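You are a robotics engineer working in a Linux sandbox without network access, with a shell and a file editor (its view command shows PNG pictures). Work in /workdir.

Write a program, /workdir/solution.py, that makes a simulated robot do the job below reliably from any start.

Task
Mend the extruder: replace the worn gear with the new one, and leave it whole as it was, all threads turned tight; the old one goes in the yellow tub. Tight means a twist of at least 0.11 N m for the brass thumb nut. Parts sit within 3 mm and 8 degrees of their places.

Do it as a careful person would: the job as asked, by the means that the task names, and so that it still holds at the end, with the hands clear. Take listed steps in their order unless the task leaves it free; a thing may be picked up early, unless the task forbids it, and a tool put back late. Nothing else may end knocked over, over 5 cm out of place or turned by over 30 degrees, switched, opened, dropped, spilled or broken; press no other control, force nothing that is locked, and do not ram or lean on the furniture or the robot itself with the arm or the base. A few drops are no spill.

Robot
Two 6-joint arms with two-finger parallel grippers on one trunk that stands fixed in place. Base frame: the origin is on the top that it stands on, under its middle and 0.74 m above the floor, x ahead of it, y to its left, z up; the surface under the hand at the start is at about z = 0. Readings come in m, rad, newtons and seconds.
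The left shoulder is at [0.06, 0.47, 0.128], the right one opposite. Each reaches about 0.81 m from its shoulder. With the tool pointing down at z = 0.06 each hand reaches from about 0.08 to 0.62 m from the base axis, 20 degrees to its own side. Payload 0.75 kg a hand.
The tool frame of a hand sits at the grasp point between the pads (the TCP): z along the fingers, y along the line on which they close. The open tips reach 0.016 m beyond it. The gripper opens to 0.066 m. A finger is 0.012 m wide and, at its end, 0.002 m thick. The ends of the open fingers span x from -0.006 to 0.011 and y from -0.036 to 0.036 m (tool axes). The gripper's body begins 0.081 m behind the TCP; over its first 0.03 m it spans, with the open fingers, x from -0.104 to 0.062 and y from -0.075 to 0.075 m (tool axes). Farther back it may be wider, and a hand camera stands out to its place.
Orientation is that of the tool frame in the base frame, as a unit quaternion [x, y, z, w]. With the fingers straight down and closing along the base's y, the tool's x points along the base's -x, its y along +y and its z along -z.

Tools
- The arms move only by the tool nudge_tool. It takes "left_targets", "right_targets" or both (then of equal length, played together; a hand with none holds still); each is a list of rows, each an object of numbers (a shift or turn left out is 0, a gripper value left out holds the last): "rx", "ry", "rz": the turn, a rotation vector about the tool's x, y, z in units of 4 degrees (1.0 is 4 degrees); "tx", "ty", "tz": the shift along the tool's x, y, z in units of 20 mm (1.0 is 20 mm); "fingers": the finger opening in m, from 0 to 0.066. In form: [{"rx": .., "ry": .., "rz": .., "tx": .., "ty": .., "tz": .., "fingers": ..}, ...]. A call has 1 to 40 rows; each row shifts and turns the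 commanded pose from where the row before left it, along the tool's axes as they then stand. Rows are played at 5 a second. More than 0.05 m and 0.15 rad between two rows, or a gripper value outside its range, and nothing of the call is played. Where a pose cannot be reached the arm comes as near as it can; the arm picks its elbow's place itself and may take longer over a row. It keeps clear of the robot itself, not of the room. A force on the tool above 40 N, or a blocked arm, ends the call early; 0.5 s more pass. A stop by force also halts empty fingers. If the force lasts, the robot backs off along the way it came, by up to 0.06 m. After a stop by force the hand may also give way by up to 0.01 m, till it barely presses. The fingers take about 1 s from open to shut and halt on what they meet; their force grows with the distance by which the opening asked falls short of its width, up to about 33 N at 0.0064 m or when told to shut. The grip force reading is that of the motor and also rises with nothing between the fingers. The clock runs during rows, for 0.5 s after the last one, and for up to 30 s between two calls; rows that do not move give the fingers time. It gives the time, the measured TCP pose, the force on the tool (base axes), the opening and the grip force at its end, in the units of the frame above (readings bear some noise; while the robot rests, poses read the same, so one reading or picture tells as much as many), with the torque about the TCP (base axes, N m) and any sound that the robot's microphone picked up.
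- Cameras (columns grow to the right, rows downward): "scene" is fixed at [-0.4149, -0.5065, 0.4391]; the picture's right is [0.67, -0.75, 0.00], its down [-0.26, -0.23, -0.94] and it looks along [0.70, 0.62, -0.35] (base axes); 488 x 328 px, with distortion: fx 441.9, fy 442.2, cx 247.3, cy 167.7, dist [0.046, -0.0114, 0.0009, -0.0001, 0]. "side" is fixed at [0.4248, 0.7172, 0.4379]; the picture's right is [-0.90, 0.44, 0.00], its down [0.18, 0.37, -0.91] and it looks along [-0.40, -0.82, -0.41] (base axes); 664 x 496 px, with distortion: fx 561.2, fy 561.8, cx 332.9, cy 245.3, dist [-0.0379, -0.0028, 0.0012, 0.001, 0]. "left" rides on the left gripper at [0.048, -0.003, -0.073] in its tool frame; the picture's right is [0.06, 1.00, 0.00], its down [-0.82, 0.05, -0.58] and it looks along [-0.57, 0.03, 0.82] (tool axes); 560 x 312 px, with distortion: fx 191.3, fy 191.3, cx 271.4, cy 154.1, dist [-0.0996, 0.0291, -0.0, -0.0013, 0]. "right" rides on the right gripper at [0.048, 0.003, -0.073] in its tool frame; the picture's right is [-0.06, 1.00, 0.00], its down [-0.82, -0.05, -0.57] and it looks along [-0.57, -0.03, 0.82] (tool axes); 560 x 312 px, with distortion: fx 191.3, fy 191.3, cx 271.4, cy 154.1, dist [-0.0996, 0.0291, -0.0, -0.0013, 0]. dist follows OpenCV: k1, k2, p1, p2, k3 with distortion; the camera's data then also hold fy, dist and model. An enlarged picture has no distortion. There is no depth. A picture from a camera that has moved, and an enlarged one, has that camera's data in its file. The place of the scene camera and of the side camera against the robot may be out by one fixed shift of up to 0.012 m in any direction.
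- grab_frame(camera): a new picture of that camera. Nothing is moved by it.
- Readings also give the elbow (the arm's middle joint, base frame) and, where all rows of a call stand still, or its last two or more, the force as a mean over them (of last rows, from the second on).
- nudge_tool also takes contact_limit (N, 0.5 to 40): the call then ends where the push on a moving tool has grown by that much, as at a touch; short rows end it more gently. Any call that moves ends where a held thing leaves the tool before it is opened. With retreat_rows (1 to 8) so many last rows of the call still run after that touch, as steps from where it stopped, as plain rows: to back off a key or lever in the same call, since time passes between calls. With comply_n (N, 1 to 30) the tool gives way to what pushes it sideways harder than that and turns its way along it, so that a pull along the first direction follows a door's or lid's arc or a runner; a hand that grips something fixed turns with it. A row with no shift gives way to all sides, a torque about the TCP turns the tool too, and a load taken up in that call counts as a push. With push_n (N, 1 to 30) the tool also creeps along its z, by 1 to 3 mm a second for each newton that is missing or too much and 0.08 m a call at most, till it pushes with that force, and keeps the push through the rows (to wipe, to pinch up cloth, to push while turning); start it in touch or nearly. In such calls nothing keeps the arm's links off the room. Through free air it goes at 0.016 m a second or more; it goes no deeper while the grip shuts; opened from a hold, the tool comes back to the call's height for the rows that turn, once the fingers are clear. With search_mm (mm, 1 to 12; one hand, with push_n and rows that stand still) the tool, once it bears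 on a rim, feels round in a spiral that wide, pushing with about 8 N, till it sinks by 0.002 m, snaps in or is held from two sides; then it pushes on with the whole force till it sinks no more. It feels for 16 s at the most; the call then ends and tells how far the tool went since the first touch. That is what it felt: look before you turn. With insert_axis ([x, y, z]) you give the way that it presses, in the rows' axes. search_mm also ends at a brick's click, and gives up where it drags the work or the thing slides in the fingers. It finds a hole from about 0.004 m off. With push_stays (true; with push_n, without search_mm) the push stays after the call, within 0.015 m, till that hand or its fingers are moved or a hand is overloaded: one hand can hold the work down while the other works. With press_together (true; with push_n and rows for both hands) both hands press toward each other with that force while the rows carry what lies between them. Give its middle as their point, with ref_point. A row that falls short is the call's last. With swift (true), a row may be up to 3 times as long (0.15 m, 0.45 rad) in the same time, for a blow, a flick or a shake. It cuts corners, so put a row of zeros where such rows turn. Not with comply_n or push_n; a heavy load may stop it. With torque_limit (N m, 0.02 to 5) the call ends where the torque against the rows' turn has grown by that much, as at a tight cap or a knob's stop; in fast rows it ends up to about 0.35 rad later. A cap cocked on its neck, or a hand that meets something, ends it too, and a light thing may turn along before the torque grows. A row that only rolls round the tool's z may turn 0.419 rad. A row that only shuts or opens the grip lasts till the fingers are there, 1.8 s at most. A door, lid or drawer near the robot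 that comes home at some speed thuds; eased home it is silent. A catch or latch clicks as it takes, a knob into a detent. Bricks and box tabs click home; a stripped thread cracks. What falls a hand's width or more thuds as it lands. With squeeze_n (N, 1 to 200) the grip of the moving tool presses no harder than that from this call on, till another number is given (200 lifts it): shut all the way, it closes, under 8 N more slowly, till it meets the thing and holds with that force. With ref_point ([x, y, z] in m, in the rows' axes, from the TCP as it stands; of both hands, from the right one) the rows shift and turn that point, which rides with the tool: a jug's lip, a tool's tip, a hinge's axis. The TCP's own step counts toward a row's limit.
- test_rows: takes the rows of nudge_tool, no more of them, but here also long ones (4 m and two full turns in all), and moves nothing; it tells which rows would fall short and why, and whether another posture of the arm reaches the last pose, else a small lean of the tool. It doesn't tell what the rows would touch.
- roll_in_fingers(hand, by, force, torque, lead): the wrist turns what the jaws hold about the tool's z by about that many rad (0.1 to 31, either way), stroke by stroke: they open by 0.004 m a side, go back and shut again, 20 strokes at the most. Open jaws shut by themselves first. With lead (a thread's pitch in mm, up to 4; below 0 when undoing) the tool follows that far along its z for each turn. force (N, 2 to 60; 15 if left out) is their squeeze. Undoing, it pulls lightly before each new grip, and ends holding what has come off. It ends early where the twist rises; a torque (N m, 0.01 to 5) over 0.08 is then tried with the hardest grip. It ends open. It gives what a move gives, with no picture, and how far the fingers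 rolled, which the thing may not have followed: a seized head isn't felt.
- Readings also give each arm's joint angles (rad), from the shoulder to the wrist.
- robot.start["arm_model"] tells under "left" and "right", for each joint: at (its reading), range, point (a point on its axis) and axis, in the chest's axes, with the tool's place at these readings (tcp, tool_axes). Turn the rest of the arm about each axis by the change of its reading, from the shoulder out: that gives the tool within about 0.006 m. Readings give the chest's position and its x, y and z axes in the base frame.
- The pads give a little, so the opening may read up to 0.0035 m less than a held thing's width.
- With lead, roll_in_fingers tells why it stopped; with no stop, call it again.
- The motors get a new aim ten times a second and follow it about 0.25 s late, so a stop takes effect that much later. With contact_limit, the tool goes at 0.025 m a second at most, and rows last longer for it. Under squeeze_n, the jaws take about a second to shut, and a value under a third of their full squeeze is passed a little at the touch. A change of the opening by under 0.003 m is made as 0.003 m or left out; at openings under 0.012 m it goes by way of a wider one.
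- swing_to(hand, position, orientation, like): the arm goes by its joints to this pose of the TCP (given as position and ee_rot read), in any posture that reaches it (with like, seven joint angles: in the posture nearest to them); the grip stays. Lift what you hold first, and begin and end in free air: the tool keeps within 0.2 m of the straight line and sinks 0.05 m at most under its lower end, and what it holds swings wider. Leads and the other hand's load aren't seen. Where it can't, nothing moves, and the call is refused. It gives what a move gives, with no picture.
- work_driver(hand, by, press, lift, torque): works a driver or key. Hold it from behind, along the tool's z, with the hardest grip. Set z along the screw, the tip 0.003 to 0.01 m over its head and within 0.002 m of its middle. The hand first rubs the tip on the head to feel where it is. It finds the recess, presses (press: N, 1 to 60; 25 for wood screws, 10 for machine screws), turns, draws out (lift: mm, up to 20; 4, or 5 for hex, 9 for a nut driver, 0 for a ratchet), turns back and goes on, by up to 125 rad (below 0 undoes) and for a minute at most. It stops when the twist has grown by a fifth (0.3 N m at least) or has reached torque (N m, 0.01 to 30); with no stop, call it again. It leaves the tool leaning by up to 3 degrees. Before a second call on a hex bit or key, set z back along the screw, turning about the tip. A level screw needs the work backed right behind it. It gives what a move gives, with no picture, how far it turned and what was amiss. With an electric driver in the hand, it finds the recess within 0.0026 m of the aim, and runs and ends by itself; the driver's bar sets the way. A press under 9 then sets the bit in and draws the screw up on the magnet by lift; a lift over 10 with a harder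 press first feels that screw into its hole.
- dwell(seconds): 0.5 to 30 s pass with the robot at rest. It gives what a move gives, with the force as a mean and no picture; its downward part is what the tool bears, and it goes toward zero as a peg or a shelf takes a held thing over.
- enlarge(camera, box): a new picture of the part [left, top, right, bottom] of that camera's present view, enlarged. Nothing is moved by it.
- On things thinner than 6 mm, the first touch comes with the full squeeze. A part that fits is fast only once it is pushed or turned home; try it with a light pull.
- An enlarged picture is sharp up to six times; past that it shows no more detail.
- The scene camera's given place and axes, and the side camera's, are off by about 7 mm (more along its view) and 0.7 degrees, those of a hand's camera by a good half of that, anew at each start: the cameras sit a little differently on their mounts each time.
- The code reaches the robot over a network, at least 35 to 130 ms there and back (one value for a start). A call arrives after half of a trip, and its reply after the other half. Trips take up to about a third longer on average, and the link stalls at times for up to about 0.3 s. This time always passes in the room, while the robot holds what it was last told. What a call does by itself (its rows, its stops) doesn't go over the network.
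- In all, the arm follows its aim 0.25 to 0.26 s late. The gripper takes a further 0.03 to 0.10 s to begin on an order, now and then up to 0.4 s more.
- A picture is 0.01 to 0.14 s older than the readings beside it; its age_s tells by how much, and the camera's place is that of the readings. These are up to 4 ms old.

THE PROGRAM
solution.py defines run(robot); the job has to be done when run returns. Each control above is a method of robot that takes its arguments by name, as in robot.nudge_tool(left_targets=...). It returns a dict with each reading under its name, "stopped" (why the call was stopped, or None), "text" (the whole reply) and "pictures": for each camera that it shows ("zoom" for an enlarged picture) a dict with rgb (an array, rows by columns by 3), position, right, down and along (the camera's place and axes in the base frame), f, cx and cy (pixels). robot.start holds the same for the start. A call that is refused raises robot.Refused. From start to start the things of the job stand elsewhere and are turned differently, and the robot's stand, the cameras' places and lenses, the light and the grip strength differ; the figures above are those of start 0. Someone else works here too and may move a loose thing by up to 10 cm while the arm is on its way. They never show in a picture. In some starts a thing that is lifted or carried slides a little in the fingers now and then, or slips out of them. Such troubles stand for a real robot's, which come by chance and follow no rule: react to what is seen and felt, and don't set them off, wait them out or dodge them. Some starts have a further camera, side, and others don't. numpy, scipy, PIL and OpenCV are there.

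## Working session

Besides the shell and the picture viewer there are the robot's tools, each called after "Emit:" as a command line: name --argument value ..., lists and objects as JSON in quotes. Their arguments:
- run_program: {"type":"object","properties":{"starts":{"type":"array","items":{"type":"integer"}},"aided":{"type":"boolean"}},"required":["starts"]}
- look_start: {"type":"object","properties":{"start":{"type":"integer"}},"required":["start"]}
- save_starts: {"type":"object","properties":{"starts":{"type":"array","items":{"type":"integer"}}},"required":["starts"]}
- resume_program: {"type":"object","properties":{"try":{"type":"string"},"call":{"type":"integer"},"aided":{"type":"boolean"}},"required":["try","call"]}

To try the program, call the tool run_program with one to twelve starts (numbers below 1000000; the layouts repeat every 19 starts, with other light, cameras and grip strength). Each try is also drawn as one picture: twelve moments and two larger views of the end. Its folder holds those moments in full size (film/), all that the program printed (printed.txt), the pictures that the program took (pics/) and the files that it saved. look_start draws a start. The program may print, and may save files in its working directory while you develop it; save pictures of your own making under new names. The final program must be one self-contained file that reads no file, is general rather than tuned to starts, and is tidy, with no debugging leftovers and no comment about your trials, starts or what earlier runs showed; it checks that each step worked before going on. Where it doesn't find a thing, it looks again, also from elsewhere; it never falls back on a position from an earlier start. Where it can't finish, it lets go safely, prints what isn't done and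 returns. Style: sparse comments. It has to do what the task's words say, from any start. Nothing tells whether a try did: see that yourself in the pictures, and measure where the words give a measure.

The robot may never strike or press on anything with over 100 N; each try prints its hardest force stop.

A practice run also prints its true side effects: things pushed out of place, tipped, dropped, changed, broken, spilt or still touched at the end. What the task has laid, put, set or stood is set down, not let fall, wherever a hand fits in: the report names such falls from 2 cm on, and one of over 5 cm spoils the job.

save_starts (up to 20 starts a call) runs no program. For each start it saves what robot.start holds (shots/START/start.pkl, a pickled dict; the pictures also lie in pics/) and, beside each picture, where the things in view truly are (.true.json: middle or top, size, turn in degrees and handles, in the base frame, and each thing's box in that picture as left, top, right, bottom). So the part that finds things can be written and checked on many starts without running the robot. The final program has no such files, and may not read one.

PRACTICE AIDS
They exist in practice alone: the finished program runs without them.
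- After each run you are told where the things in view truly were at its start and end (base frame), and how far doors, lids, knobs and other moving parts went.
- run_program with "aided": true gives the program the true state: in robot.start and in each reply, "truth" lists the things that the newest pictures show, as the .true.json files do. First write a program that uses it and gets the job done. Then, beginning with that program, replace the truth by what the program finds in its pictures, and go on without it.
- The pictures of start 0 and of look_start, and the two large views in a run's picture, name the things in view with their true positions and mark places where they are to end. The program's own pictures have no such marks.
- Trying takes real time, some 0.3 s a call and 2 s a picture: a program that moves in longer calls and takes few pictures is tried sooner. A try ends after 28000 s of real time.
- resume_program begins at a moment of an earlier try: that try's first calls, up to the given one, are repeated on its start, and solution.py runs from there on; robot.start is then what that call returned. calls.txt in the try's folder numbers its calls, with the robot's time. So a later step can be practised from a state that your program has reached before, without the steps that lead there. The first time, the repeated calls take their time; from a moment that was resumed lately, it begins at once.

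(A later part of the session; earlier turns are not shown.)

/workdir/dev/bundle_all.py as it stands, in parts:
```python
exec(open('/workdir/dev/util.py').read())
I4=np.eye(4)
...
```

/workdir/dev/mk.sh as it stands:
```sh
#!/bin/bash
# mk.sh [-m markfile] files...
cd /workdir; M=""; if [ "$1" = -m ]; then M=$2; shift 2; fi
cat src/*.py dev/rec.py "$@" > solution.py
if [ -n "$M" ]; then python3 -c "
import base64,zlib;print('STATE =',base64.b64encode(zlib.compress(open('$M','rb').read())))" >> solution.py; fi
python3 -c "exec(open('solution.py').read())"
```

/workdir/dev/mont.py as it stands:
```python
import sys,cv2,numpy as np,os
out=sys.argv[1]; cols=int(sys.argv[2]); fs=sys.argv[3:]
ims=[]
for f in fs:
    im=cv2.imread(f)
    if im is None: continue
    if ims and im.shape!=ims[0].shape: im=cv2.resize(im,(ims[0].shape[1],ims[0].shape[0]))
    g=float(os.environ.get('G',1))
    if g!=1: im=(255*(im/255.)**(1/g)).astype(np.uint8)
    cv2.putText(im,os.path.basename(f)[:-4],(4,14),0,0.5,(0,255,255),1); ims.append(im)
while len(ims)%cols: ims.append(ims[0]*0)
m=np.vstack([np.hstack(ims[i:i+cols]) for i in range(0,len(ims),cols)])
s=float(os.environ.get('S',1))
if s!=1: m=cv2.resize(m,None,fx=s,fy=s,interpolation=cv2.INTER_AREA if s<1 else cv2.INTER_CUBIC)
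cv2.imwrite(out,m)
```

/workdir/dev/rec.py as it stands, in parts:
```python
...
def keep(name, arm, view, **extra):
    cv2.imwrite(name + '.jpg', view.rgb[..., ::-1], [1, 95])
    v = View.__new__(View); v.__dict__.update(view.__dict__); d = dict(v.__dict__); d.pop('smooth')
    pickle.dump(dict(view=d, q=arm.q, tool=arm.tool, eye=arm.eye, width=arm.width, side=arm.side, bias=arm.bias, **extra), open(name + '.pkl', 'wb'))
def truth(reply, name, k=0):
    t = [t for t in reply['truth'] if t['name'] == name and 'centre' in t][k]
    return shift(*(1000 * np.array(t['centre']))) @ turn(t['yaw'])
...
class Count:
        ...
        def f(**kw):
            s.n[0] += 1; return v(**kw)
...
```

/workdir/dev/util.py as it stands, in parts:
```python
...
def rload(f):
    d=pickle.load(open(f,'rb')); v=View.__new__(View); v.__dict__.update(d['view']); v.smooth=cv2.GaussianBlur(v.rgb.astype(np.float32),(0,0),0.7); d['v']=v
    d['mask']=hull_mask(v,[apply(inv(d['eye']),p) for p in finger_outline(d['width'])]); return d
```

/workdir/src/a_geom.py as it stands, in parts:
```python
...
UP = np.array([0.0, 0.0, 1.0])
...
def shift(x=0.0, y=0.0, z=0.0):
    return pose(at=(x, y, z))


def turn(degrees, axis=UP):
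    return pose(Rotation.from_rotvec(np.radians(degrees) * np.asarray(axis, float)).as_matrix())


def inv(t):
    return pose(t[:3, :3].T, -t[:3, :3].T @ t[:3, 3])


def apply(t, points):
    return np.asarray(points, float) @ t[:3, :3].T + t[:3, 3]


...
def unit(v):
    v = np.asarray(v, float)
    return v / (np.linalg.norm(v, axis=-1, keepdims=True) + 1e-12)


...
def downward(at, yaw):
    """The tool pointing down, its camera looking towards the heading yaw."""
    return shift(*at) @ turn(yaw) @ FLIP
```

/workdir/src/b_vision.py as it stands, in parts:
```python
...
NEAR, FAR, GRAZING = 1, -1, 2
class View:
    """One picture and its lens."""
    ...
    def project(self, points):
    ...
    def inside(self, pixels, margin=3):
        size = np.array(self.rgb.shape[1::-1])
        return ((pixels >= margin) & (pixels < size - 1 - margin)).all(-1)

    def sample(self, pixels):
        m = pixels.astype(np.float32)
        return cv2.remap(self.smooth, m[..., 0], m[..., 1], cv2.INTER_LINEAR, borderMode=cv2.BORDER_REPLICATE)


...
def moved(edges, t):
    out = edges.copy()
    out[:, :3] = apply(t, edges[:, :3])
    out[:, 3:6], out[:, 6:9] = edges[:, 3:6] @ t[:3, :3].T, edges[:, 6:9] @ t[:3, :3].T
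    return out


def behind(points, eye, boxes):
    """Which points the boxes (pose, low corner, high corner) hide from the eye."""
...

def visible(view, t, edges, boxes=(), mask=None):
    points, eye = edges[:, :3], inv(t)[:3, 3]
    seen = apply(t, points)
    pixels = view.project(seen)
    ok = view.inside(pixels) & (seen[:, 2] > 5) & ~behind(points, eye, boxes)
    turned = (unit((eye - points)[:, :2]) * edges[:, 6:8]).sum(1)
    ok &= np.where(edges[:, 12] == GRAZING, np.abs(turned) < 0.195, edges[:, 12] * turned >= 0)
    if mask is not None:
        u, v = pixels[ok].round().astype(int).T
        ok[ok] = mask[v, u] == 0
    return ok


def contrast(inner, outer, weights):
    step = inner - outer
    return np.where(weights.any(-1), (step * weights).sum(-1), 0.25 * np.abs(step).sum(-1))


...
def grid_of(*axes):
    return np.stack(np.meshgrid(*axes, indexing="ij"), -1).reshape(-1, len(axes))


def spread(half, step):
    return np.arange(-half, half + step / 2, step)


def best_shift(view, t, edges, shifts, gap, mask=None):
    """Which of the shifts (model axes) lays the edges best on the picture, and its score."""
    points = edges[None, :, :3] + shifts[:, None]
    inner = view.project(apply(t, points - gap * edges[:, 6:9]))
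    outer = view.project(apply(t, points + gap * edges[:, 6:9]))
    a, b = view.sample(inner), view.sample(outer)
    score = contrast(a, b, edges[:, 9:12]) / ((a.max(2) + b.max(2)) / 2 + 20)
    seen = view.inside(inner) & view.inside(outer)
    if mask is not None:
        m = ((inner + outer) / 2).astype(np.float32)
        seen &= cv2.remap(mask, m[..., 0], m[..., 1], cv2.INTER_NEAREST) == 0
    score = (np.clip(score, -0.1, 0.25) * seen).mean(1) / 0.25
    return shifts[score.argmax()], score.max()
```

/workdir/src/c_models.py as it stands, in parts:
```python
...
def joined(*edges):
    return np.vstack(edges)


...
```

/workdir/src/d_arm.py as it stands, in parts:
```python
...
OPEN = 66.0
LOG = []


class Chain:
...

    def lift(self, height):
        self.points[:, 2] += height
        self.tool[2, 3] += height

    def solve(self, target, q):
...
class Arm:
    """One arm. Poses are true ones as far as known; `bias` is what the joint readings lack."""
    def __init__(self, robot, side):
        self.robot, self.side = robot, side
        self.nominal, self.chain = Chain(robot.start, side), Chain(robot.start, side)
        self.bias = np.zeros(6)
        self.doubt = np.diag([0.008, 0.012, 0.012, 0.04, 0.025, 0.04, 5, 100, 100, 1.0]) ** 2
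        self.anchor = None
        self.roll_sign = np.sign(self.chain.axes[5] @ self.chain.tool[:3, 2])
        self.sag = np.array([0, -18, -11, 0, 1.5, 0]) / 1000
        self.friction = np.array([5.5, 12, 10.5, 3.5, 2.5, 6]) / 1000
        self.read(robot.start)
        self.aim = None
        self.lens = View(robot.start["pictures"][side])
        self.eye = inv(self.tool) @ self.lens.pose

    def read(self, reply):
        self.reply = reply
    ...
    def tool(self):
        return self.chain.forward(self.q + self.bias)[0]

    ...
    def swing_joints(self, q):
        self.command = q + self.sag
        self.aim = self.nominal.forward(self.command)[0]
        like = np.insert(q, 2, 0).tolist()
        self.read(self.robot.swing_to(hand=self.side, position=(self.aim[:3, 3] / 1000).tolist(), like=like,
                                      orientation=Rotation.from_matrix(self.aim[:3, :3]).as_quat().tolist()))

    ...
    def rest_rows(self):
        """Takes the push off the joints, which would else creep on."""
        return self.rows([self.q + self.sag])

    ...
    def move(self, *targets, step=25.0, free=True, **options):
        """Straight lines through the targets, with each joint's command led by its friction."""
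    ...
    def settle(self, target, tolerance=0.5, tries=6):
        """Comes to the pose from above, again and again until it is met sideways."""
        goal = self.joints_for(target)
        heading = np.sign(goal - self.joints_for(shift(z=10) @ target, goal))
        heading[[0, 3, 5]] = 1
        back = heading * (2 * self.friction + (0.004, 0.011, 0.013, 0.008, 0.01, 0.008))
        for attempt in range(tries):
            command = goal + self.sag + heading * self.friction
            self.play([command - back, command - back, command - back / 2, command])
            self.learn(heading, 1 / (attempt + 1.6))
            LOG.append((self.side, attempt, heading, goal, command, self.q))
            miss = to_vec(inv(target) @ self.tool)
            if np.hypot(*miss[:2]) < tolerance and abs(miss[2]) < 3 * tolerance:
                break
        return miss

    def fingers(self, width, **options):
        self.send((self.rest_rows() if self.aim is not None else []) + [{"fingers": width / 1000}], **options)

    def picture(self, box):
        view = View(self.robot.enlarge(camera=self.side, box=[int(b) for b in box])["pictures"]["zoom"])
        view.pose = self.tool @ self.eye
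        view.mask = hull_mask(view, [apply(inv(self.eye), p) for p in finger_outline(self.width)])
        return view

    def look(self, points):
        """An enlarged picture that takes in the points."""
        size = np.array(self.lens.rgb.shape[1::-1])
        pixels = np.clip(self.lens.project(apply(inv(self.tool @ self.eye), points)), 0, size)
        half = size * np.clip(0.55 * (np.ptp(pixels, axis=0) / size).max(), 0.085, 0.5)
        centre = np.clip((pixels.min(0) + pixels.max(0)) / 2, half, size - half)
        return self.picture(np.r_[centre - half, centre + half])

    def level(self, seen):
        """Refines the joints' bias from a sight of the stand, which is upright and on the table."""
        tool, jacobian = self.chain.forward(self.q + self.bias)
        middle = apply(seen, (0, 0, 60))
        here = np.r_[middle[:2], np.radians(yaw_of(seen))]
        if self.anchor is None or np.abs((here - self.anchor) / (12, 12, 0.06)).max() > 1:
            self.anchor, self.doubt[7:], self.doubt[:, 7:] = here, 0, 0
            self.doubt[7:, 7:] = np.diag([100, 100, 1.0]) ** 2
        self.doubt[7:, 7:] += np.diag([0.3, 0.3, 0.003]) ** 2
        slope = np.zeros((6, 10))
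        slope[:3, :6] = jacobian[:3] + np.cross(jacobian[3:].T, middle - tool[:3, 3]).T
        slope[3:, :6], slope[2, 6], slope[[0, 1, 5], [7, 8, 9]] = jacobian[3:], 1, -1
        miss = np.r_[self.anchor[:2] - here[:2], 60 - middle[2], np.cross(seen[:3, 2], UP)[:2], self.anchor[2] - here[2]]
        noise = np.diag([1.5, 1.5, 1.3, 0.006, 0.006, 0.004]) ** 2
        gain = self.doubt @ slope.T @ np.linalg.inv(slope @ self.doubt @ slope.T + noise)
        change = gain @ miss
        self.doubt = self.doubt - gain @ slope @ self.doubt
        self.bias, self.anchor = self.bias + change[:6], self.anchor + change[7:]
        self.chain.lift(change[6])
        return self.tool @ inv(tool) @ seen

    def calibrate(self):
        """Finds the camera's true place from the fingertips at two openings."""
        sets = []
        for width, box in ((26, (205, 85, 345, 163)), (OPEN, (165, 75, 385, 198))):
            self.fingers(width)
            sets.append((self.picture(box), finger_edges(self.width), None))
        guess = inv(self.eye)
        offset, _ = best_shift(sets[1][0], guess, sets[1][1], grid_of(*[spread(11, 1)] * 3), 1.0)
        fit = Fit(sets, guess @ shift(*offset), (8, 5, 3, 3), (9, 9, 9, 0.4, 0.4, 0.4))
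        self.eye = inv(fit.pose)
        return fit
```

```bash
cd /workdir; df -h . | tail -1; du -sh runs; python3 - <<'E'
s=open('src/b_vision.py').read()
s=s.replace('''def visible(view, t, edges, boxes=(), mask=None):''','''def faces(edges, towards):
    turned = (unit(towards[..., :2]) * edges[:, 6:8]).sum(-1)
    return np.where(edges[:, 12] == GRAZING, np.abs(turned) < 0.195, edges[:, 12] * turned >= 0)


def visible(view, t, edges, boxes=(), mask=None):''')
s=s.replace('''    ok = view.inside(pixels) & (seen[:, 2] > 5) & ~behind(points, eye, boxes)
    turned = (unit((eye - points)[:, :2]) * edges[:, 6:8]).sum(1)
    ok &= np.where(edges[:, 12] == GRAZING, np.abs(turned) < 0.195, edges[:, 12] * turned >= 0)
''','''    ok = view.inside(pixels) & (seen[:, 2] > 5) & faces(edges, eye - points) & ~behind(points, eye, boxes)
''')
i=s.index('def best_shift')
s=s[:i]+'''def edge_scores(view, t, edges, shifts, gap, mask):
    """How well the edges lie on the picture under each of the shifts (model axes), from 0 to 1."""
    scores = []
    for some in np.array_split(shifts, len(shifts) // 2000 + 1):
        points = edges[None, :, :3] + some[:, None]
        inner = view.project(apply(t, points - gap * edges[:, 6:9]))
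        outer = view.project(apply(t, points + gap * edges[:, 6:9]))
        a, b = view.sample(inner), view.sample(outer)
        score = np.clip(4 * contrast(a, b, edges[:, 9:12]) / ((a.max(2) + b.max(2)) / 2 + 20), -0.4, 1)
        due = faces(edges, inv(t)[:3, 3] - points)
        seen = due & view.inside(inner) & view.inside(outer)
        if mask is not None:
            middle = ((inner + outer) / 2).astype(np.float32)
            seen &= cv2.remap(mask, middle[..., 0], middle[..., 1], cv2.INTER_NEAREST) == 0
        scores.append((score * seen).sum(1) / np.maximum(due.sum(1), 1))
    return np.concatenate(scores)


def search(view, guess, edges, radius, step, yaws, count=1):
    """The likeliest poses within the radius of the guess, as (score, pose), the best first."""
    edges = edges[::len(edges) // 160 + 1]
    shifts = grid_of(spread(radius, step), spread(radius, step), [0])
    scores = np.array([edge_scores(view, inv(view.pose) @ guess, moved(edges, turn(yaw)), shifts, 0.75 * step, view.mask)
                       for yaw in yaws])
    best, found = scores.max(0), []
    for _ in range(count):
        i = best.argmax()
        found.append((best[i], guess @ shift(*shifts[i]) @ turn(yaws[scores[:, i].argmax()])))
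        best[np.linalg.norm(shifts - shifts[i], axis=1) < 25] = -1
    return found
'''
open('src/b_vision.py','w').write(s)
s=open('src/d_arm.py').read()
s=s.replace('''        offset, _ = best_shift(sets[1][0], guess, sets[1][1], grid_of(*[spread(11, 1)] * 3), 1.0)
''','''        shifts = grid_of(*[spread(11, 1)] * 3)
        offset = shifts[edge_scores(sets[1][0], guess, sets[1][1], shifts, 1.0, None).argmax()]
''')
s=s.replace("LOG = []\n","").replace("            LOG.append((self.side, attempt, heading, goal, command, self.q))\n","")
s=s.replace('''    def lift(self, height):
        self.points[:, 2] += height
        self.tool[2, 3] += height
''','''    def displace(self, by):
        self.points += by
        self.tool[:3, 3] += by
''').replace("self.chain.lift(change[6])","self.chain.displace(change[6] * UP)")
s=s.replace('''        self.aim = None
        self.lens = View(robot.start["pictures"][side])
        self.eye = inv(self.tool) @ self.lens.pose
''','''        self.lens = View(robot.start["pictures"][side])
        self.eye = inv(self.tool) @ self.lens.pose
        self.swing_joints(self.q)
''').replace("(self.rest_rows() if self.aim is not None else []) + ","self.rest_rows() + ")
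s=s.replace('''    def picture(self, box):
        view''','''    def picture(self, box=None):
        box = (0, 0, *self.lens.rgb.shape[1::-1]) if box is None else box
        view''')
s=s.replace("        self.robot, self.side = robot, side\n","        self.robot, self.side, self.sign = robot, side, 1 if side == \"left\" else -1\n")
open('src/d_arm.py','w').write(s)
s=open('dev/rec.py').read()
s=s.replace("d.pop('smooth')","d.pop('smooth'); d.pop('rgb'); d.pop('mask', 0)").replace("[1, 95]","[1, 97, cv2.IMWRITE_JPEG_SAMPLING_FACTOR, cv2.IMWRITE_JPEG_SAMPLING_FACTOR_444]")
open('dev/rec.py','w').write(s)
s=open('dev/util.py').read()
s=s.replace("v.__dict__.update(d['view']); v.smooth","v.__dict__.update(d['view'])\n    if 'rgb' not in d['view']: v.rgb=cv2.imread(f[:-4]+'.jpg')[...,::-1].copy()\n    v.smooth").replace("d['mask']=hull_mask","d['mask']=v.mask=hull_mask")
open('dev/util.py','w').write(s)
E
cat > dev/x7.py <<'E'
def run(robot):
    S = truth(robot.start, 'extruder motor'); S[2, 3] = 0
    arms = [Arm(robot, s) for s in ('left', 'right')]
    for a in arms: a.move(downward((200, 390 * a.sign, 280), -90 * a.sign))
    box = joined(grid_of([-95, 95], [-80, 80], [0]), grid_of([-45, 45], [-45, 45], [112]))
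    for a in arms:
        g = a.sign; f = a.calibrate(); print(a.side, 'cal %.2f' % f.share, end=' ')
        for k, (x, y, z, h) in enumerate(((200, 390, 280, -90), (200, 220, 280, -90), (120, 170, 220, -55), (270, 170, 220, -120), (200, 390, 280, -90))):
            try: a.move(downward((x, y * g, z), h * g))
            except Trouble as e: print(e); continue
            if k < 4:
                keep(f'{a.side[0]}{k}w', a, a.picture(), S=S); keep(f'{a.side[0]}{k}z', a, a.look(apply(S, box)), S=S)
    pickle.dump({k: v for k, v in robot.start.items() if k != 'pictures'}, open('start.pkl', 'wb'))
E
dev/mk.sh dev/x7.py; python3 -c "import cv2; print(cv2.__version__)"
```

```text
/dev/vda        252G  2.3G   79G   3% /
828M	runs
4.12.0
```

Emit:
run_program --starts '[19,20,21,22,24,27,28,29,31,32,35,36]' --aided true

```text
start 19: the program ran to its end; ended at 40 s after 38 calls; force stops 0; side effects: none; picture: runs/017_start19/film.png
truly, at the start (base frame, m): extruder motor middle [0.184, -0.008, 0.053], turned -44.0 degrees; idler lever middle [0.19, -0.024, 0.06], turned -44.0 degrees; aluminium spacer middle [0.162, -0.008, 0.06], turned -44.0 degrees; heat sink middle [0.184, -0.008, 0.076], turned -44.0 degrees; cooling fan middle [0.184, -0.008, 0.087], turned -44.0 degrees; fan guard middle [0.184, -0.008, 0.095], turned -44.0 degrees; new gear middle [0.281, 0.289, 0.012], turned -87.0 degrees; brass thumb nut middle [0.162, -0.008, 0.104], turned -44.0 degrees; brass thumb nut middle [0.206, -0.007, 0.104], turned -44.0 degrees; worn gear middle [0.184, -0.008, 0.06], turned -44.0 degrees; yellow tub top [0.196, -0.211, 0.004], turned -97.0 degrees; extruder leaflet middle [0.424, -0.04, 0.133], turned -96.0 degrees; yellow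 tub middle [0.196, -0.211, 0.015], turned -97.0 degrees; spare part dish middle [0.281, 0.289, 0.006], turned -87.0 degrees; teal t-shirt middle [0.357, -0.502, 0.048], its own corners (two of the hem, then the upper outer ends) [[0.263, -0.511, 0.007], [0.368, -0.483, 0.006], [0.277, -0.631, 0.016], [0.288, -0.443, 0.005]], the middle of its top edge [0.468, -0.535, 0.009], 12% lying open
truly, at the end (base frame, m): extruder motor middle [0.184, -0.008, 0.053], turned -44.0 degrees; idler lever middle [0.19, -0.024, 0.06], turned -44.0 degrees; aluminium spacer middle [0.162, -0.008, 0.06], turned -44.0 degrees; heat sink middle [0.184, -0.008, 0.076], turned -44.0 degrees; cooling fan middle [0.184, -0.008, 0.087], turned -44.0 degrees; fan guard middle [0.184, -0.008, 0.095], turned -44.0 degrees; new gear middle [0.281, 0.289, 0.012], turned -87.0 degrees; brass thumb nut middle [0.162, -0.008, 0.104], turned -44.0 degrees; brass thumb nut middle [0.206, -0.007, 0.104], turned -44.0 degrees; worn gear middle [0.184, -0.008, 0.06], turned -44.0 degrees; yellow tub top [0.196, -0.211, 0.004], turned -97.0 degrees; teal t-shirt middle [0.357, -0.502, 0.048], its own corners (two of the hem, then the upper outer ends) [[0.263, -0.511, 0.007], [0.368, -0.483, 0.006], [0.277, -0.631, 0.016], [0.288, -0.443, 0.005]], the middle of its top edge [0.468, -0.535, 0.009], 12% lying open; spare part dish middle [0.281, 0.289, 0.006], turned -87.0 degrees; yellow tub middle [0.196, -0.211, 0.015], turned -97.0 degrees; wash basket middle [0.365, -0.525, 0.043], turned -90.0 degrees
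left cal 1.00 right cal 1.00

start 20: the program ran to its end; ended at 39 s after 38 calls; force stops 0; side effects: none; picture: runs/017_start20/film.png
truly, at the start (base frame, m): extruder motor middle [0.153, -0.081, 0.053], turned -45.0 degrees; idler lever middle [0.159, -0.097, 0.06], turned -45.0 degrees; aluminium spacer middle [0.131, -0.081, 0.06], turned -45.0 degrees; heat sink middle [0.153, -0.081, 0.076], turned -45.0 degrees; cooling fan middle [0.153, -0.081, 0.087], turned -45.0 degrees; fan guard middle [0.153, -0.081, 0.095], turned -45.0 degrees; new gear middle [0.348, 0.275, 0.012], turned -91.0 degrees; brass thumb nut middle [0.131, -0.081, 0.104], turned -45.0 degrees; brass thumb nut middle [0.175, -0.081, 0.104], turned -45.0 degrees; worn gear middle [0.153, -0.081, 0.06], turned -45.0 degrees; yellow tub top [0.313, -0.285, 0.004], turned -99.0 degrees; yellow tub middle [0.313, -0.285, 0.015], turned -99.0 degrees; extruder leaflet middle [0.585, -0.052, 0.133], turned -93.0 degrees; spare part dish middle [0.348, 0.275, 0.006], turned -91.0 degrees
truly, at the end (base frame, m): extruder motor middle [0.153, -0.081, 0.053], turned -45.0 degrees; idler lever middle [0.159, -0.097, 0.06], turned -45.0 degrees; aluminium spacer middle [0.131, -0.081, 0.06], turned -45.0 degrees; heat sink middle [0.153, -0.081, 0.076], turned -45.0 degrees; cooling fan middle [0.153, -0.081, 0.087], turned -45.0 degrees; fan guard middle [0.153, -0.081, 0.095], turned -45.0 degrees; new gear middle [0.348, 0.275, 0.012], turned -91.0 degrees; brass thumb nut middle [0.131, -0.081, 0.104], turned -45.0 degrees; brass thumb nut middle [0.175, -0.081, 0.104], turned -45.0 degrees; worn gear middle [0.153, -0.081, 0.06], turned -45.0 degrees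; yellow tub top [0.313, -0.285, 0.004], turned -99.0 degrees; yellow tub middle [0.313, -0.285, 0.015], turned -99.0 degrees; spare part dish middle [0.348, 0.275, 0.006], turned -91.0 degrees; teal t-shirt middle [0.507, -0.552, 0.048], its own corners (two of the hem, then the upper outer ends) [[0.413, -0.56, 0.007], [0.518, -0.533, 0.006], [0.427, -0.681, 0.016], [0.438, -0.493, 0.005]], the middle of its top edge [0.618, -0.584, 0.009], 12% lying open; wash basket middle [0.515, -0.575, 0.043], turned -90.0 degrees
left cal 1.00 right cal 0.99

start 21: the program ran to its end; ended at 37 s after 38 calls; force stops 0; side effects: none; picture: runs/017_start21/film.png
truly, at the start (base frame, m): extruder motor middle [0.245, -0.084, 0.053], turned -124.0 degrees; idler lever middle [0.23, -0.093, 0.06], turned -124.0 degrees; aluminium spacer middle [0.24, -0.063, 0.06], turned -124.0 degrees; heat sink middle [0.245, -0.084, 0.076], turned -124.0 degrees; cooling fan middle [0.245, -0.084, 0.087], turned -124.0 degrees; fan guard middle [0.245, -0.084, 0.095], turned -124.0 degrees; new gear middle [0.241, 0.195, 0.012], turned -128.0 degrees; brass thumb nut middle [0.24, -0.063, 0.104], turned -124.0 degrees; brass thumb nut middle [0.249, -0.106, 0.104], turned -124.0 degrees; worn gear middle [0.245, -0.084, 0.06], turned -124.0 degrees; yellow tub top [0.238, -0.277, 0.004], turned -107.0 degrees; extruder leaflet middle [0.453, -0.077, 0.133], turned -90.0 degrees; yellow tub middle [0.238, -0.277, 0.015], turned -107.0 degrees; spare part dish middle [0.241, 0.195, 0.006], turned -128.0 degrees; teal t-shirt middle [0.357, -0.602, 0.048], its own corners (two of the hem, then the upper outer ends) [[0.263, -0.611, 0.007], [0.367, -0.584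, 0.006], [0.276, -0.732, 0.016], [0.288, -0.543, 0.005]], the middle of its top edge [0.467, -0.635, 0.009], 12% lying open; wash basket middle [0.365, -0.625, 0.043], turned -90.0 degrees
truly, at the end (base frame, m): extruder motor middle [0.245, -0.084, 0.053], turned -124.0 degrees; idler lever middle [0.23, -0.093, 0.06], turned -124.0 degrees; aluminium spacer middle [0.24, -0.063, 0.06], turned -124.0 degrees; heat sink middle [0.245, -0.084, 0.076], turned -124.0 degrees; cooling fan middle [0.245, -0.084, 0.087], turned -124.0 degrees; fan guard middle [0.245, -0.084, 0.095], turned -124.0 degrees; new gear middle [0.241, 0.195, 0.012], turned -128.0 degrees; brass thumb nut middle [0.24, -0.063, 0.104], turned -124.0 degrees; brass thumb nut middle [0.249, -0.106, 0.104], turned -124.0 degrees; worn gear middle [0.245, -0.084, 0.06], turned -124.0 degrees; yellow tub top [0.238, -0.277, 0.004], turned -107.0 degrees; yellow tub middle [0.238, -0.277, 0.015], turned -107.0 degrees; spare part dish middle [0.241, 0.195, 0.006], turned -128.0 degrees; teal t-shirt middle [0.357, -0.602, 0.048], its own corners (two of the hem, then the upper outer ends) [[0.263, -0.611, 0.007], [0.367, -0.584, 0.006], [0.276, -0.732, 0.016], [0.288, -0.543, 0.005]], the middle of its top edge [0.467, -0.635, 0.009], 12% lying open; wash basket middle [0.365, -0.625, 0.043], turned -90.0 degrees; extruder leaflet middle [0.453, -0.077, 0.133], turned -90.0 degrees
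left cal 1.00 right cal 1.00

start 22: the program ran to its end; ended at 38 s after 38 calls; force stops 0; side effects: none; picture: runs/017_start22/film.png
truly, at the start (base frame, m): extruder motor middle [0.287, -0.065, 0.053], turned -71.0 degrees; idler lever middle [0.285, -0.082, 0.06], turned -71.0 degrees; aluminium spacer middle [0.268, -0.055, 0.06], turned -71.0 degrees; heat sink middle [0.287, -0.065, 0.076], turned -71.0 degrees; cooling fan middle [0.287, -0.065, 0.087], turned -71.0 degrees; fan guard middle [0.287, -0.065, 0.095], turned -71.0 degrees; new gear middle [0.247, 0.238, 0.012], turned -81.0 degrees; brass thumb nut middle [0.268, -0.055, 0.104], turned -71.0 degrees; brass thumb nut middle [0.307, -0.075, 0.104], turned -71.0 degrees; yellow tub top [0.334, -0.258, 0.004], turned -96.0 degrees; extruder leaflet middle [0.506, 0.057, 0.133], turned -84.0 degrees; yellow tub middle [0.334, -0.258, 0.015], turned -96.0 degrees; spare part dish middle [0.247, 0.238, 0.006], turned -81.0 degrees; teal t-shirt middle [0.407, -0.552, 0.048], its own corners (two of the hem, then the upper outer ends) [[0.313, -0.561, 0.007], [0.417, -0.534, 0.006], [0.326, -0.682, 0.016], [0.338, -0.493, 0.005]], the middle of its top edge [0.517, -0.585, 0.009], 12% lying open; wash basket middle [0.415, -0.575, 0.043], turned -90.0 degrees
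truly, at the end (base frame, m): extruder motor middle [0.287, -0.065, 0.053], turned -71.0 degrees; idler lever middle [0.285, -0.082, 0.06], turned -71.0 degrees; aluminium spacer middle [0.268, -0.055, 0.06], turned -71.0 degrees; heat sink middle [0.287, -0.065, 0.076], turned -71.0 degrees; cooling fan middle [0.287, -0.065, 0.087], turned -71.0 degrees; fan guard middle [0.287, -0.065, 0.095], turned -71.0 degrees; new gear middle [0.247, 0.238, 0.012], turned -81.0 degrees; brass thumb nut middle [0.268, -0.055, 0.104], turned -71.0 degrees; brass thumb nut middle [0.307, -0.075, 0.104], turned -71.0 degrees; yellow tub top [0.334, -0.258, 0.004], turned -96.0 degrees; spare part dish middle [0.247, 0.238, 0.006], turned -81.0 degrees; yellow tub middle [0.334, -0.258, 0.015], turned -96.0 degrees; teal t-shirt middle [0.407, -0.552, 0.048], its own corners (two of the hem, then the upper outer ends) [[0.313, -0.561, 0.007], [0.417, -0.534, 0.006], [0.326, -0.682, 0.016], [0.338, -0.493, 0.005]], the middle of its top edge [0.517, -0.585, 0.009], 12% lying open; wash basket middle [0.415, -0.575, 0.043], turned -90.0 degrees
left cal 1.00 right cal 0.97

start 24: the program ran to its end; ended at 38 s after 38 calls; force stops 0; side effects: none; picture: runs/017_start24/film.png
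truly, at the start (base frame, m): extruder motor middle [0.25, -0.054, 0.053], turned -102.0 degrees; idler lever middle [0.239, -0.067, 0.06], turned -102.0 degrees; aluminium spacer middle [0.238, -0.035, 0.06], turned -102.0 degrees; heat sink middle [0.25, -0.054, 0.076], turned -102.0 degrees; cooling fan middle [0.25, -0.054, 0.087], turned -102.0 degrees; fan guard middle [0.25, -0.054, 0.095], turned -102.0 degrees; new gear middle [0.128, 0.19, 0.012], turned -123.0 degrees; brass thumb nut middle [0.238, -0.035, 0.104], turned -102.0 degrees; brass thumb nut middle [0.262, -0.072, 0.104], turned -102.0 degrees; worn gear middle [0.25, -0.054, 0.06], turned -102.0 degrees; yellow tub top [0.225, -0.266, 0.004], turned -111.0 degrees; extruder leaflet middle [0.43, 0.005, 0.133], turned -90.0 degrees; yellow tub middle [0.225, -0.266, 0.015], turned -111.0 degrees; spare part dish middle [0.128, 0.19, 0.006], turned -123.0 degrees; teal t-shirt middle [0.307, -0.552, 0.048], its own corners (two of the hem, then the upper outer ends) [[0.213, -0.561, 0.007], [0.317, -0.534, 0.006], [0.226, -0.682, 0.016], [0.238, -0.493, 0.005]], the middle of its top edge [0.417, -0.585, 0.009], 12% lying open; wash basket middle [0.315, -0.575, 0.043], turned -90.0 degrees
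truly, at the end (base frame, m): extruder motor middle [0.25, -0.054, 0.053], turned -102.0 degrees; idler lever middle [0.239, -0.067, 0.06], turned -102.0 degrees; aluminium spacer middle [0.238, -0.035, 0.06], turned -102.0 degrees; heat sink middle [0.25, -0.054, 0.076], turned -102.0 degrees; cooling fan middle [0.25, -0.054, 0.087], turned -102.0 degrees; fan guard middle [0.25, -0.054, 0.095], turned -102.0 degrees; new gear middle [0.128, 0.19, 0.012], turned -123.0 degrees; brass thumb nut middle [0.238, -0.035, 0.104], turned -102.0 degrees; brass thumb nut middle [0.262, -0.072, 0.104], turned -102.0 degrees; worn gear middle [0.25, -0.054, 0.06], turned -102.0 degrees; yellow tub top [0.225, -0.266, 0.004], turned -111.0 degrees; yellow tub middle [0.225, -0.266, 0.015], turned -111.0 degrees; teal t-shirt middle [0.307, -0.552, 0.048], its own corners (two of the hem, then the upper outer ends) [[0.213, -0.561, 0.007], [0.317, -0.534, 0.006], [0.226, -0.682, 0.016], [0.238, -0.493, 0.005]], the middle of its top edge [0.417, -0.585, 0.009], 12% lying open; wash basket middle [0.315, -0.575, 0.043], turned -90.0 degrees; spare part dish middle [0.128, 0.19, 0.006], turned -123.0 degrees
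left cal 1.00 right cal 1.00

start 27: the program ran to its end; ended at 38 s after 38 calls; force stops 0; side effects: none; picture: runs/017_start27/film.png
truly, at the start (base frame, m): extruder motor middle [0.142, -0.092, 0.053], turned -136.0 degrees; idler lever middle [0.125, -0.097, 0.06], turned -136.0 degrees; aluminium spacer middle [0.142, -0.07, 0.06], turned -136.0 degrees; heat sink middle [0.142, -0.092, 0.076], turned -136.0 degrees; cooling fan middle [0.142, -0.092, 0.087], turned -136.0 degrees; fan guard middle [0.142, -0.092, 0.095], turned -136.0 degrees; new gear middle [0.123, 0.233, 0.012], turned -98.0 degrees; brass thumb nut middle [0.142, -0.07, 0.104], turned -136.0 degrees; brass thumb nut middle [0.141, -0.114, 0.104], turned -136.0 degrees; worn gear middle [0.142, -0.092, 0.06], turned -136.0 degrees; yellow tub top [0.14, -0.29, 0.004], turned -68.0 degrees; teal t-shirt middle [0.307, -0.602, 0.048], its own corners (two of the hem, then the upper outer ends) [[0.213, -0.611, 0.007], [0.318, -0.583, 0.006], [0.227, -0.732, 0.016], [0.238, -0.543, 0.005]], the middle of its top edge [0.418, -0.635, 0.009], 12% lying open; wash basket middle [0.315, -0.625, 0.043], turned -90.0 degrees; yellow tub middle [0.14, -0.29, 0.015], turned -68.0 degrees; extruder leaflet middle [0.391, -0.142, 0.133], turned -100.0 degrees; spare part dish middle [0.123, 0.233, 0.006], turned -98.0 degrees
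truly, at the end (base frame, m): extruder motor middle [0.142, -0.092, 0.053], turned -136.0 degrees; idler lever middle [0.125, -0.097, 0.06], turned -136.0 degrees; aluminium spacer middle [0.142, -0.07, 0.06], turned -136.0 degrees; heat sink middle [0.142, -0.092, 0.076], turned -136.0 degrees; cooling fan middle [0.142, -0.092, 0.087], turned -136.0 degrees; fan guard middle [0.142, -0.092, 0.095], turned -136.0 degrees; new gear middle [0.123, 0.233, 0.012], turned -98.0 degrees; brass thumb nut middle [0.142, -0.07, 0.104], turned -136.0 degrees; brass thumb nut middle [0.141, -0.114, 0.104], turned -136.0 degrees; worn gear middle [0.142, -0.092, 0.06], turned -136.0 degrees; yellow tub top [0.14, -0.29, 0.004], turned -68.0 degrees; yellow tub middle [0.14, -0.29, 0.015], turned -68.0 degrees; spare part dish middle [0.123, 0.233, 0.006], turned -98.0 degrees; teal t-shirt middle [0.307, -0.602, 0.048], its own corners (two of the hem, then the upper outer ends) [[0.213, -0.611, 0.007], [0.318, -0.583, 0.006], [0.227, -0.732, 0.016], [0.238, -0.543, 0.005]], the middle of its top edge [0.418, -0.635, 0.009], 12% lying open; wash basket middle [0.315, -0.625, 0.043], turned -90.0 degrees; extruder leaflet middle [0.391, -0.142, 0.133], turned -100.0 degrees
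left cal 1.00 right cal 0.99

start 28: the program ran to its end; ended at 38 s after 38 calls; force stops 0; side effects: none; picture: runs/017_start28/film.png
truly, at the start (base frame, m): extruder motor middle [0.195, 0.066, 0.053], turned -123.0 degrees; idler lever middle [0.18, 0.057, 0.06], turned -123.0 degrees; aluminium spacer middle [0.19, 0.087, 0.06], turned -123.0 degrees; heat sink middle [0.195, 0.066, 0.076], turned -123.0 degrees; cooling fan middle [0.195, 0.066, 0.087], turned -123.0 degrees; fan guard middle [0.195, 0.066, 0.095], turned -123.0 degrees; new gear middle [0.188, 0.273, 0.012], turned -79.0 degrees; brass thumb nut middle [0.19, 0.087, 0.104], turned -123.0 degrees; brass thumb nut middle [0.2, 0.044, 0.104], turned -123.0 degrees; worn gear middle [0.195, 0.066, 0.06], turned -123.0 degrees; extruder leaflet middle [0.392, 0.04, 0.133], turned -89.0 degrees; spare part dish middle [0.188, 0.273, 0.006], turned -79.0 degrees; yellow tub middle [0.178, -0.26, 0.015], turned -103.0 degrees
truly, at the end (base frame, m): extruder motor middle [0.195, 0.066, 0.053], turned -123.0 degrees; idler lever middle [0.18, 0.057, 0.06], turned -123.0 degrees; aluminium spacer middle [0.19, 0.087, 0.06], turned -123.0 degrees; heat sink middle [0.195, 0.066, 0.076], turned -123.0 degrees; cooling fan middle [0.195, 0.066, 0.087], turned -123.0 degrees; fan guard middle [0.195, 0.066, 0.095], turned -123.0 degrees; new gear middle [0.188, 0.273, 0.012], turned -79.0 degrees; brass thumb nut middle [0.19, 0.087, 0.104], turned -123.0 degrees; brass thumb nut middle [0.2, 0.044, 0.104], turned -123.0 degrees; worn gear middle [0.195, 0.066, 0.06], turned -123.0 degrees; yellow tub top [0.178, -0.26, 0.004], turned -103.0 degrees; spare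 part dish middle [0.188, 0.273, 0.006], turned -79.0 degrees; teal t-shirt middle [0.307, -0.552, 0.048], its own corners (two of the hem, then the upper outer ends) [[0.213, -0.561, 0.007], [0.318, -0.533, 0.006], [0.227, -0.681, 0.016], [0.238, -0.493, 0.005]], the middle of its top edge [0.418, -0.585, 0.009], 12% lying open; yellow tub middle [0.178, -0.26, 0.015], turned -103.0 degrees; wash basket middle [0.315, -0.575, 0.043], turned -90.0 degrees; extruder leaflet middle [0.392, 0.04, 0.133], turned -89.0 degrees
left cal 0.99 right cal 1.00

start 29: the program ran to its end; ended at 39 s after 38 calls; force stops 0; side effects: none; picture: runs/017_start29/film.png
truly, at the start (base frame, m): extruder motor middle [0.206, 0.101, 0.053], turned -94.0 degrees; idler lever middle [0.198, 0.086, 0.06], turned -94.0 degrees; aluminium spacer middle [0.192, 0.118, 0.06], turned -94.0 degrees; heat sink middle [0.207, 0.101, 0.076], turned -94.0 degrees; cooling fan middle [0.207, 0.101, 0.087], turned -94.0 degrees; fan guard middle [0.207, 0.101, 0.095], turned -94.0 degrees; new gear middle [0.333, 0.263, 0.012], turned -105.0 degrees; brass thumb nut middle [0.192, 0.118, 0.104], turned -94.0 degrees; brass thumb nut middle [0.221, 0.085, 0.104], turned -94.0 degrees; worn gear middle [0.207, 0.101, 0.06], turned -94.0 degrees; yellow tub top [0.256, -0.229, 0.004], turned -51.0 degrees; teal t-shirt middle [0.407, -0.552, 0.048], its own corners (two of the hem, then the upper outer ends) [[0.313, -0.561, 0.007], [0.417, -0.534, 0.006], [0.326, -0.682, 0.016], [0.338, -0.493, 0.005]], the middle of its top edge [0.517, -0.585, 0.009], 12% lying open; wash basket middle [0.415, -0.575, 0.043], turned -90.0 degrees; spare part dish middle [0.333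, 0.263, 0.006], turned -105.0 degrees; yellow tub middle [0.256, -0.229, 0.015], turned -51.0 degrees; extruder leaflet middle [0.509, -0.059, 0.133], turned -96.0 degrees
truly, at the end (base frame, m): extruder motor middle [0.206, 0.101, 0.053], turned -94.0 degrees; idler lever middle [0.198, 0.086, 0.06], turned -94.0 degrees; aluminium spacer middle [0.192, 0.118, 0.06], turned -94.0 degrees; heat sink middle [0.207, 0.101, 0.076], turned -94.0 degrees; cooling fan middle [0.207, 0.101, 0.087], turned -94.0 degrees; fan guard middle [0.207, 0.101, 0.095], turned -94.0 degrees; new gear middle [0.333, 0.263, 0.012], turned -105.0 degrees; brass thumb nut middle [0.192, 0.118, 0.104], turned -94.0 degrees; brass thumb nut middle [0.221, 0.085, 0.104], turned -94.0 degrees; worn gear middle [0.207, 0.101, 0.06], turned -94.0 degrees; yellow tub top [0.256, -0.229, 0.004], turned -51.0 degrees; yellow tub middle [0.256, -0.229, 0.015], turned -51.0 degrees; spare part dish middle [0.333, 0.263, 0.006], turned -105.0 degrees; teal t-shirt middle [0.407, -0.552, 0.048], its own corners (two of the hem, then the upper outer ends) [[0.313, -0.561, 0.007], [0.417, -0.534, 0.006], [0.326, -0.682, 0.016], [0.338, -0.493, 0.005]], the middle of its top edge [0.517, -0.585, 0.009], 12% lying open; wash basket middle [0.415, -0.575, 0.043], turned -90.0 degrees
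left cal 1.00 right cal 1.00

start 31: the program ran to its end; ended at 41 s after 38 calls; force stops 0; side effects: none; picture: runs/017_start31/film.png
truly, at the start (base frame, m): extruder motor middle [0.139, -0.086, 0.053], turned -84.0 degrees; idler lever middle [0.133, -0.102, 0.06], turned -84.0 degrees; aluminium spacer middle [0.122, -0.072, 0.06], turned -84.0 degrees; heat sink middle [0.139, -0.086, 0.076], turned -84.0 degrees; cooling fan middle [0.139, -0.086, 0.087], turned -84.0 degrees; fan guard middle [0.139, -0.086, 0.095], turned -84.0 degrees; new gear middle [0.223, 0.251, 0.012], turned -110.0 degrees; brass thumb nut middle [0.122, -0.072, 0.104], turned -84.0 degrees; brass thumb nut middle [0.156, -0.1, 0.104], turned -84.0 degrees; worn gear middle [0.139, -0.086, 0.06], turned -84.0 degrees; yellow tub top [0.253, -0.291, 0.004], turned -97.0 degrees; extruder leaflet middle [0.486, -0.039, 0.133], turned -81.0 degrees; spare part dish middle [0.223, 0.251, 0.006], turned -110.0 degrees; yellow tub middle [0.253, -0.291, 0.015], turned -97.0 degrees; teal t-shirt middle [0.407, -0.552, 0.048], its own corners (two of the hem, then the upper outer ends) [[0.313, -0.561, 0.007], [0.417, -0.534, 0.006], [0.326, -0.682, 0.016], [0.338, -0.493, 0.005]], the middle of its top edge [0.517, -0.585, 0.009], 12% lying open
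truly, at the end (base frame, m): extruder motor middle [0.139, -0.086, 0.053], turned -84.0 degrees; idler lever middle [0.133, -0.102, 0.06], turned -84.0 degrees; aluminium spacer middle [0.122, -0.072, 0.06], turned -84.0 degrees; heat sink middle [0.139, -0.086, 0.076], turned -84.0 degrees; cooling fan middle [0.139, -0.086, 0.087], turned -84.0 degrees; fan guard middle [0.139, -0.086, 0.095], turned -84.0 degrees; new gear middle [0.223, 0.251, 0.012], turned -110.0 degrees; brass thumb nut middle [0.122, -0.072, 0.104], turned -84.0 degrees; brass thumb nut middle [0.156, -0.1, 0.104], turned -84.0 degrees; worn gear middle [0.139, -0.086, 0.06], turned -84.0 degrees; yellow tub top [0.253, -0.291, 0.004], turned -97.0 degrees; yellow tub middle [0.253, -0.291, 0.015], turned -97.0 degrees; spare part dish middle [0.223, 0.251, 0.006], turned -110.0 degrees; teal t-shirt middle [0.407, -0.552, 0.048], its own corners (two of the hem, then the upper outer ends) [[0.313, -0.561, 0.007], [0.417, -0.534, 0.006], [0.326, -0.682, 0.016], [0.338, -0.493, 0.005]], the middle of its top edge [0.517, -0.585, 0.009], 12% lying open; wash basket middle [0.415, -0.575, 0.043], turned -90.0 degrees
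left cal 0.99 right cal 0.99

start 32: the program ran to its end; ended at 38 s after 38 calls; force stops 0; side effects: none; picture: runs/017_start32/film.png
truly, at the start (base frame, m): extruder motor middle [0.123, 0.114, 0.053], turned -92.0 degrees; idler lever middle [0.115, 0.099, 0.06], turned -92.0 degrees; aluminium spacer middle [0.108, 0.13, 0.06], turned -92.0 degrees; heat sink middle [0.123, 0.114, 0.076], turned -92.0 degrees; cooling fan middle [0.123, 0.114, 0.087], turned -92.0 degrees; fan guard middle [0.123, 0.114, 0.095], turned -92.0 degrees; new gear middle [0.212, 0.288, 0.012], turned -86.0 degrees; brass thumb nut middle [0.108, 0.13, 0.104], turned -92.0 degrees; brass thumb nut middle [0.138, 0.098, 0.104], turned -92.0 degrees; worn gear middle [0.123, 0.114, 0.06], turned -92.0 degrees; teal t-shirt middle [0.357, -0.502, 0.048], its own corners (two of the hem, then the upper outer ends) [[0.263, -0.511, 0.007], [0.367, -0.484, 0.006], [0.276, -0.632, 0.016], [0.288, -0.443, 0.005]], the middle of its top edge [0.467, -0.535, 0.009], 12% lying open; wash basket middle [0.365, -0.525, 0.043], turned -90.0 degrees; spare part dish middle [0.212, 0.288, 0.006], turned -86.0 degrees; yellow tub middle [0.256, -0.253, 0.015], turned -87.0 degrees; extruder leaflet middle [0.454, 0.056, 0.133], turned -89.0 degrees
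truly, at the end (base frame, m): extruder motor middle [0.123, 0.114, 0.053], turned -92.0 degrees; idler lever middle [0.115, 0.099, 0.06], turned -92.0 degrees; aluminium spacer middle [0.108, 0.13, 0.06], turned -92.0 degrees; heat sink middle [0.123, 0.114, 0.076], turned -92.0 degrees; cooling fan middle [0.123, 0.114, 0.087], turned -92.0 degrees; fan guard middle [0.123, 0.114, 0.095], turned -92.0 degrees; new gear middle [0.212, 0.288, 0.012], turned -86.0 degrees; brass thumb nut middle [0.108, 0.13, 0.104], turned -92.0 degrees; brass thumb nut middle [0.138, 0.098, 0.104], turned -92.0 degrees; worn gear middle [0.123, 0.114, 0.06], turned -92.0 degrees; yellow tub top [0.256, -0.253, 0.004], turned -87.0 degrees; spare part dish middle [0.212, 0.288, 0.006], turned -86.0 degrees; teal t-shirt middle [0.357, -0.502, 0.048], its own corners (two of the hem, then the upper outer ends) [[0.263, -0.511, 0.007], [0.367, -0.484, 0.006], [0.276, -0.632, 0.016], [0.288, -0.443, 0.005]], the middle of its top edge [0.467, -0.535, 0.009], 12% lying open; yellow tub middle [0.256, -0.253, 0.015], turned -87.0 degrees; wash basket middle [0.365, -0.525, 0.043], turned -90.0 degrees
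left cal 0.98 right cal 1.00

start 35: the program ran to its end; ended at 39 s after 38 calls; force stops 0; side effects: none; picture: runs/017_start35/film.png
truly, at the start (base frame, m): extruder motor middle [0.262, 0.004, 0.053], turned -96.0 degrees; idler lever middle [0.253, -0.01, 0.06], turned -96.0 degrees; aluminium spacer middle [0.248, 0.022, 0.06], turned -96.0 degrees; heat sink middle [0.262, 0.004, 0.076], turned -96.0 degrees; cooling fan middle [0.262, 0.004, 0.087], turned -96.0 degrees; fan guard middle [0.262, 0.004, 0.095], turned -96.0 degrees; new gear middle [0.224, 0.326, 0.012], turned -127.0 degrees; brass thumb nut middle [0.248, 0.022, 0.104], turned -96.0 degrees; brass thumb nut middle [0.275, -0.013, 0.104], turned -96.0 degrees; worn gear middle [0.262, 0.004, 0.06], turned -96.0 degrees; yellow tub top [0.168, -0.173, 0.004], turned -71.0 degrees; extruder leaflet middle [0.449, 0.023, 0.133], turned -92.0 degrees; yellow tub middle [0.168, -0.173, 0.015], turned -71.0 degrees; spare part dish middle [0.224, 0.326, 0.006], turned -127.0 degrees
truly, at the end (base frame, m): extruder motor middle [0.262, 0.004, 0.053], turned -96.0 degrees; idler lever middle [0.253, -0.01, 0.06], turned -96.0 degrees; aluminium spacer middle [0.248, 0.022, 0.06], turned -96.0 degrees; heat sink middle [0.262, 0.004, 0.076], turned -96.0 degrees; cooling fan middle [0.262, 0.004, 0.087], turned -96.0 degrees; fan guard middle [0.262, 0.004, 0.095], turned -96.0 degrees; new gear middle [0.224, 0.326, 0.012], turned -127.0 degrees; brass thumb nut middle [0.248, 0.022, 0.104], turned -96.0 degrees; brass thumb nut middle [0.275, -0.013, 0.104], turned -96.0 degrees; worn gear middle [0.262, 0.004, 0.06], turned -96.0 degrees; yellow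 tub top [0.168, -0.173, 0.004], turned -71.0 degrees; spare part dish middle [0.224, 0.326, 0.006], turned -127.0 degrees; teal t-shirt middle [0.357, -0.502, 0.048], its own corners (two of the hem, then the upper outer ends) [[0.263, -0.511, 0.007], [0.368, -0.483, 0.006], [0.277, -0.631, 0.016], [0.288, -0.443, 0.005]], the middle of its top edge [0.468, -0.535, 0.009], 12% lying open; wash basket middle [0.365, -0.525, 0.043], turned -90.0 degrees; yellow tub middle [0.168, -0.173, 0.015], turned -71.0 degrees
left cal 0.99 right cal 0.98

start 36: the program ran to its end; ended at 40 s after 38 calls; force stops 0; side effects: none; picture: runs/017_start36/film.png
truly, at the start (base frame, m): extruder motor middle [0.236, -0.04, 0.053], turned -111.0 degrees; idler lever middle [0.223, -0.052, 0.06], turned -111.0 degrees; aluminium spacer middle [0.227, -0.02, 0.06], turned -111.0 degrees; heat sink middle [0.236, -0.04, 0.076], turned -111.0 degrees; cooling fan middle [0.236, -0.04, 0.087], turned -111.0 degrees; fan guard middle [0.236, -0.04, 0.095], turned -111.0 degrees; new gear middle [0.14, 0.269, 0.012], turned -122.0 degrees; brass thumb nut middle [0.227, -0.02, 0.104], turned -111.0 degrees; brass thumb nut middle [0.245, -0.06, 0.104], turned -111.0 degrees; worn gear middle [0.236, -0.04, 0.06], turned -111.0 degrees; yellow tub top [0.175, -0.246, 0.004], turned -65.0 degrees; extruder leaflet middle [0.42, -0.02, 0.133], turned -91.0 degrees; yellow tub middle [0.175, -0.246, 0.015], turned -65.0 degrees; teal t-shirt middle [0.307, -0.552, 0.048], its own corners (two of the hem, then the upper outer ends) [[0.213, -0.561, 0.007], [0.317, -0.534, 0.006], [0.226, -0.682, 0.016], [0.238, -0.493, 0.005]], the middle of its top edge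 [0.417, -0.585, 0.009], 12% lying open; spare part dish middle [0.14, 0.269, 0.006], turned -122.0 degrees; wash basket middle [0.315, -0.575, 0.043], turned -90.0 degrees
truly, at the end (base frame, m): extruder motor middle [0.236, -0.04, 0.053], turned -111.0 degrees; idler lever middle [0.223, -0.052, 0.06], turned -111.0 degrees; aluminium spacer middle [0.227, -0.02, 0.06], turned -111.0 degrees; heat sink middle [0.236, -0.04, 0.076], turned -111.0 degrees; cooling fan middle [0.236, -0.04, 0.087], turned -111.0 degrees; fan guard middle [0.236, -0.04, 0.095], turned -111.0 degrees; new gear middle [0.14, 0.269, 0.012], turned -122.0 degrees; brass thumb nut middle [0.227, -0.02, 0.104], turned -111.0 degrees; brass thumb nut middle [0.245, -0.06, 0.104], turned -111.0 degrees; worn gear middle [0.236, -0.04, 0.06], turned -111.0 degrees; yellow tub top [0.175, -0.246, 0.004], turned -65.0 degrees; teal t-shirt middle [0.307, -0.552, 0.048], its own corners (two of the hem, then the upper outer ends) [[0.213, -0.561, 0.007], [0.317, -0.534, 0.006], [0.226, -0.682, 0.016], [0.238, -0.493, 0.005]], the middle of its top edge [0.417, -0.585, 0.009], 12% lying open; spare part dish middle [0.14, 0.269, 0.006], turned -122.0 degrees; yellow tub middle [0.175, -0.246, 0.015], turned -65.0 degrees; wash basket middle [0.315, -0.575, 0.043], turned -90.0 degrees
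left cal 1.00 right cal 1.00
```

```bash
cd /workdir; R=runs/017_start; G=1.2 S=0.75 python3 dev/mont.py pics/m.png 4 ${R}24/{l0w,l1w,r1w,r0w}.jpg ${R}32/{l0w,l1w,r1w,r0w}.jpg ${R}27/{l0w,l2w,r3w,r0w}.jpg ${R}28/{l0z,l1z,r2z,r0z}.jpg
```

```text
(no output)
```

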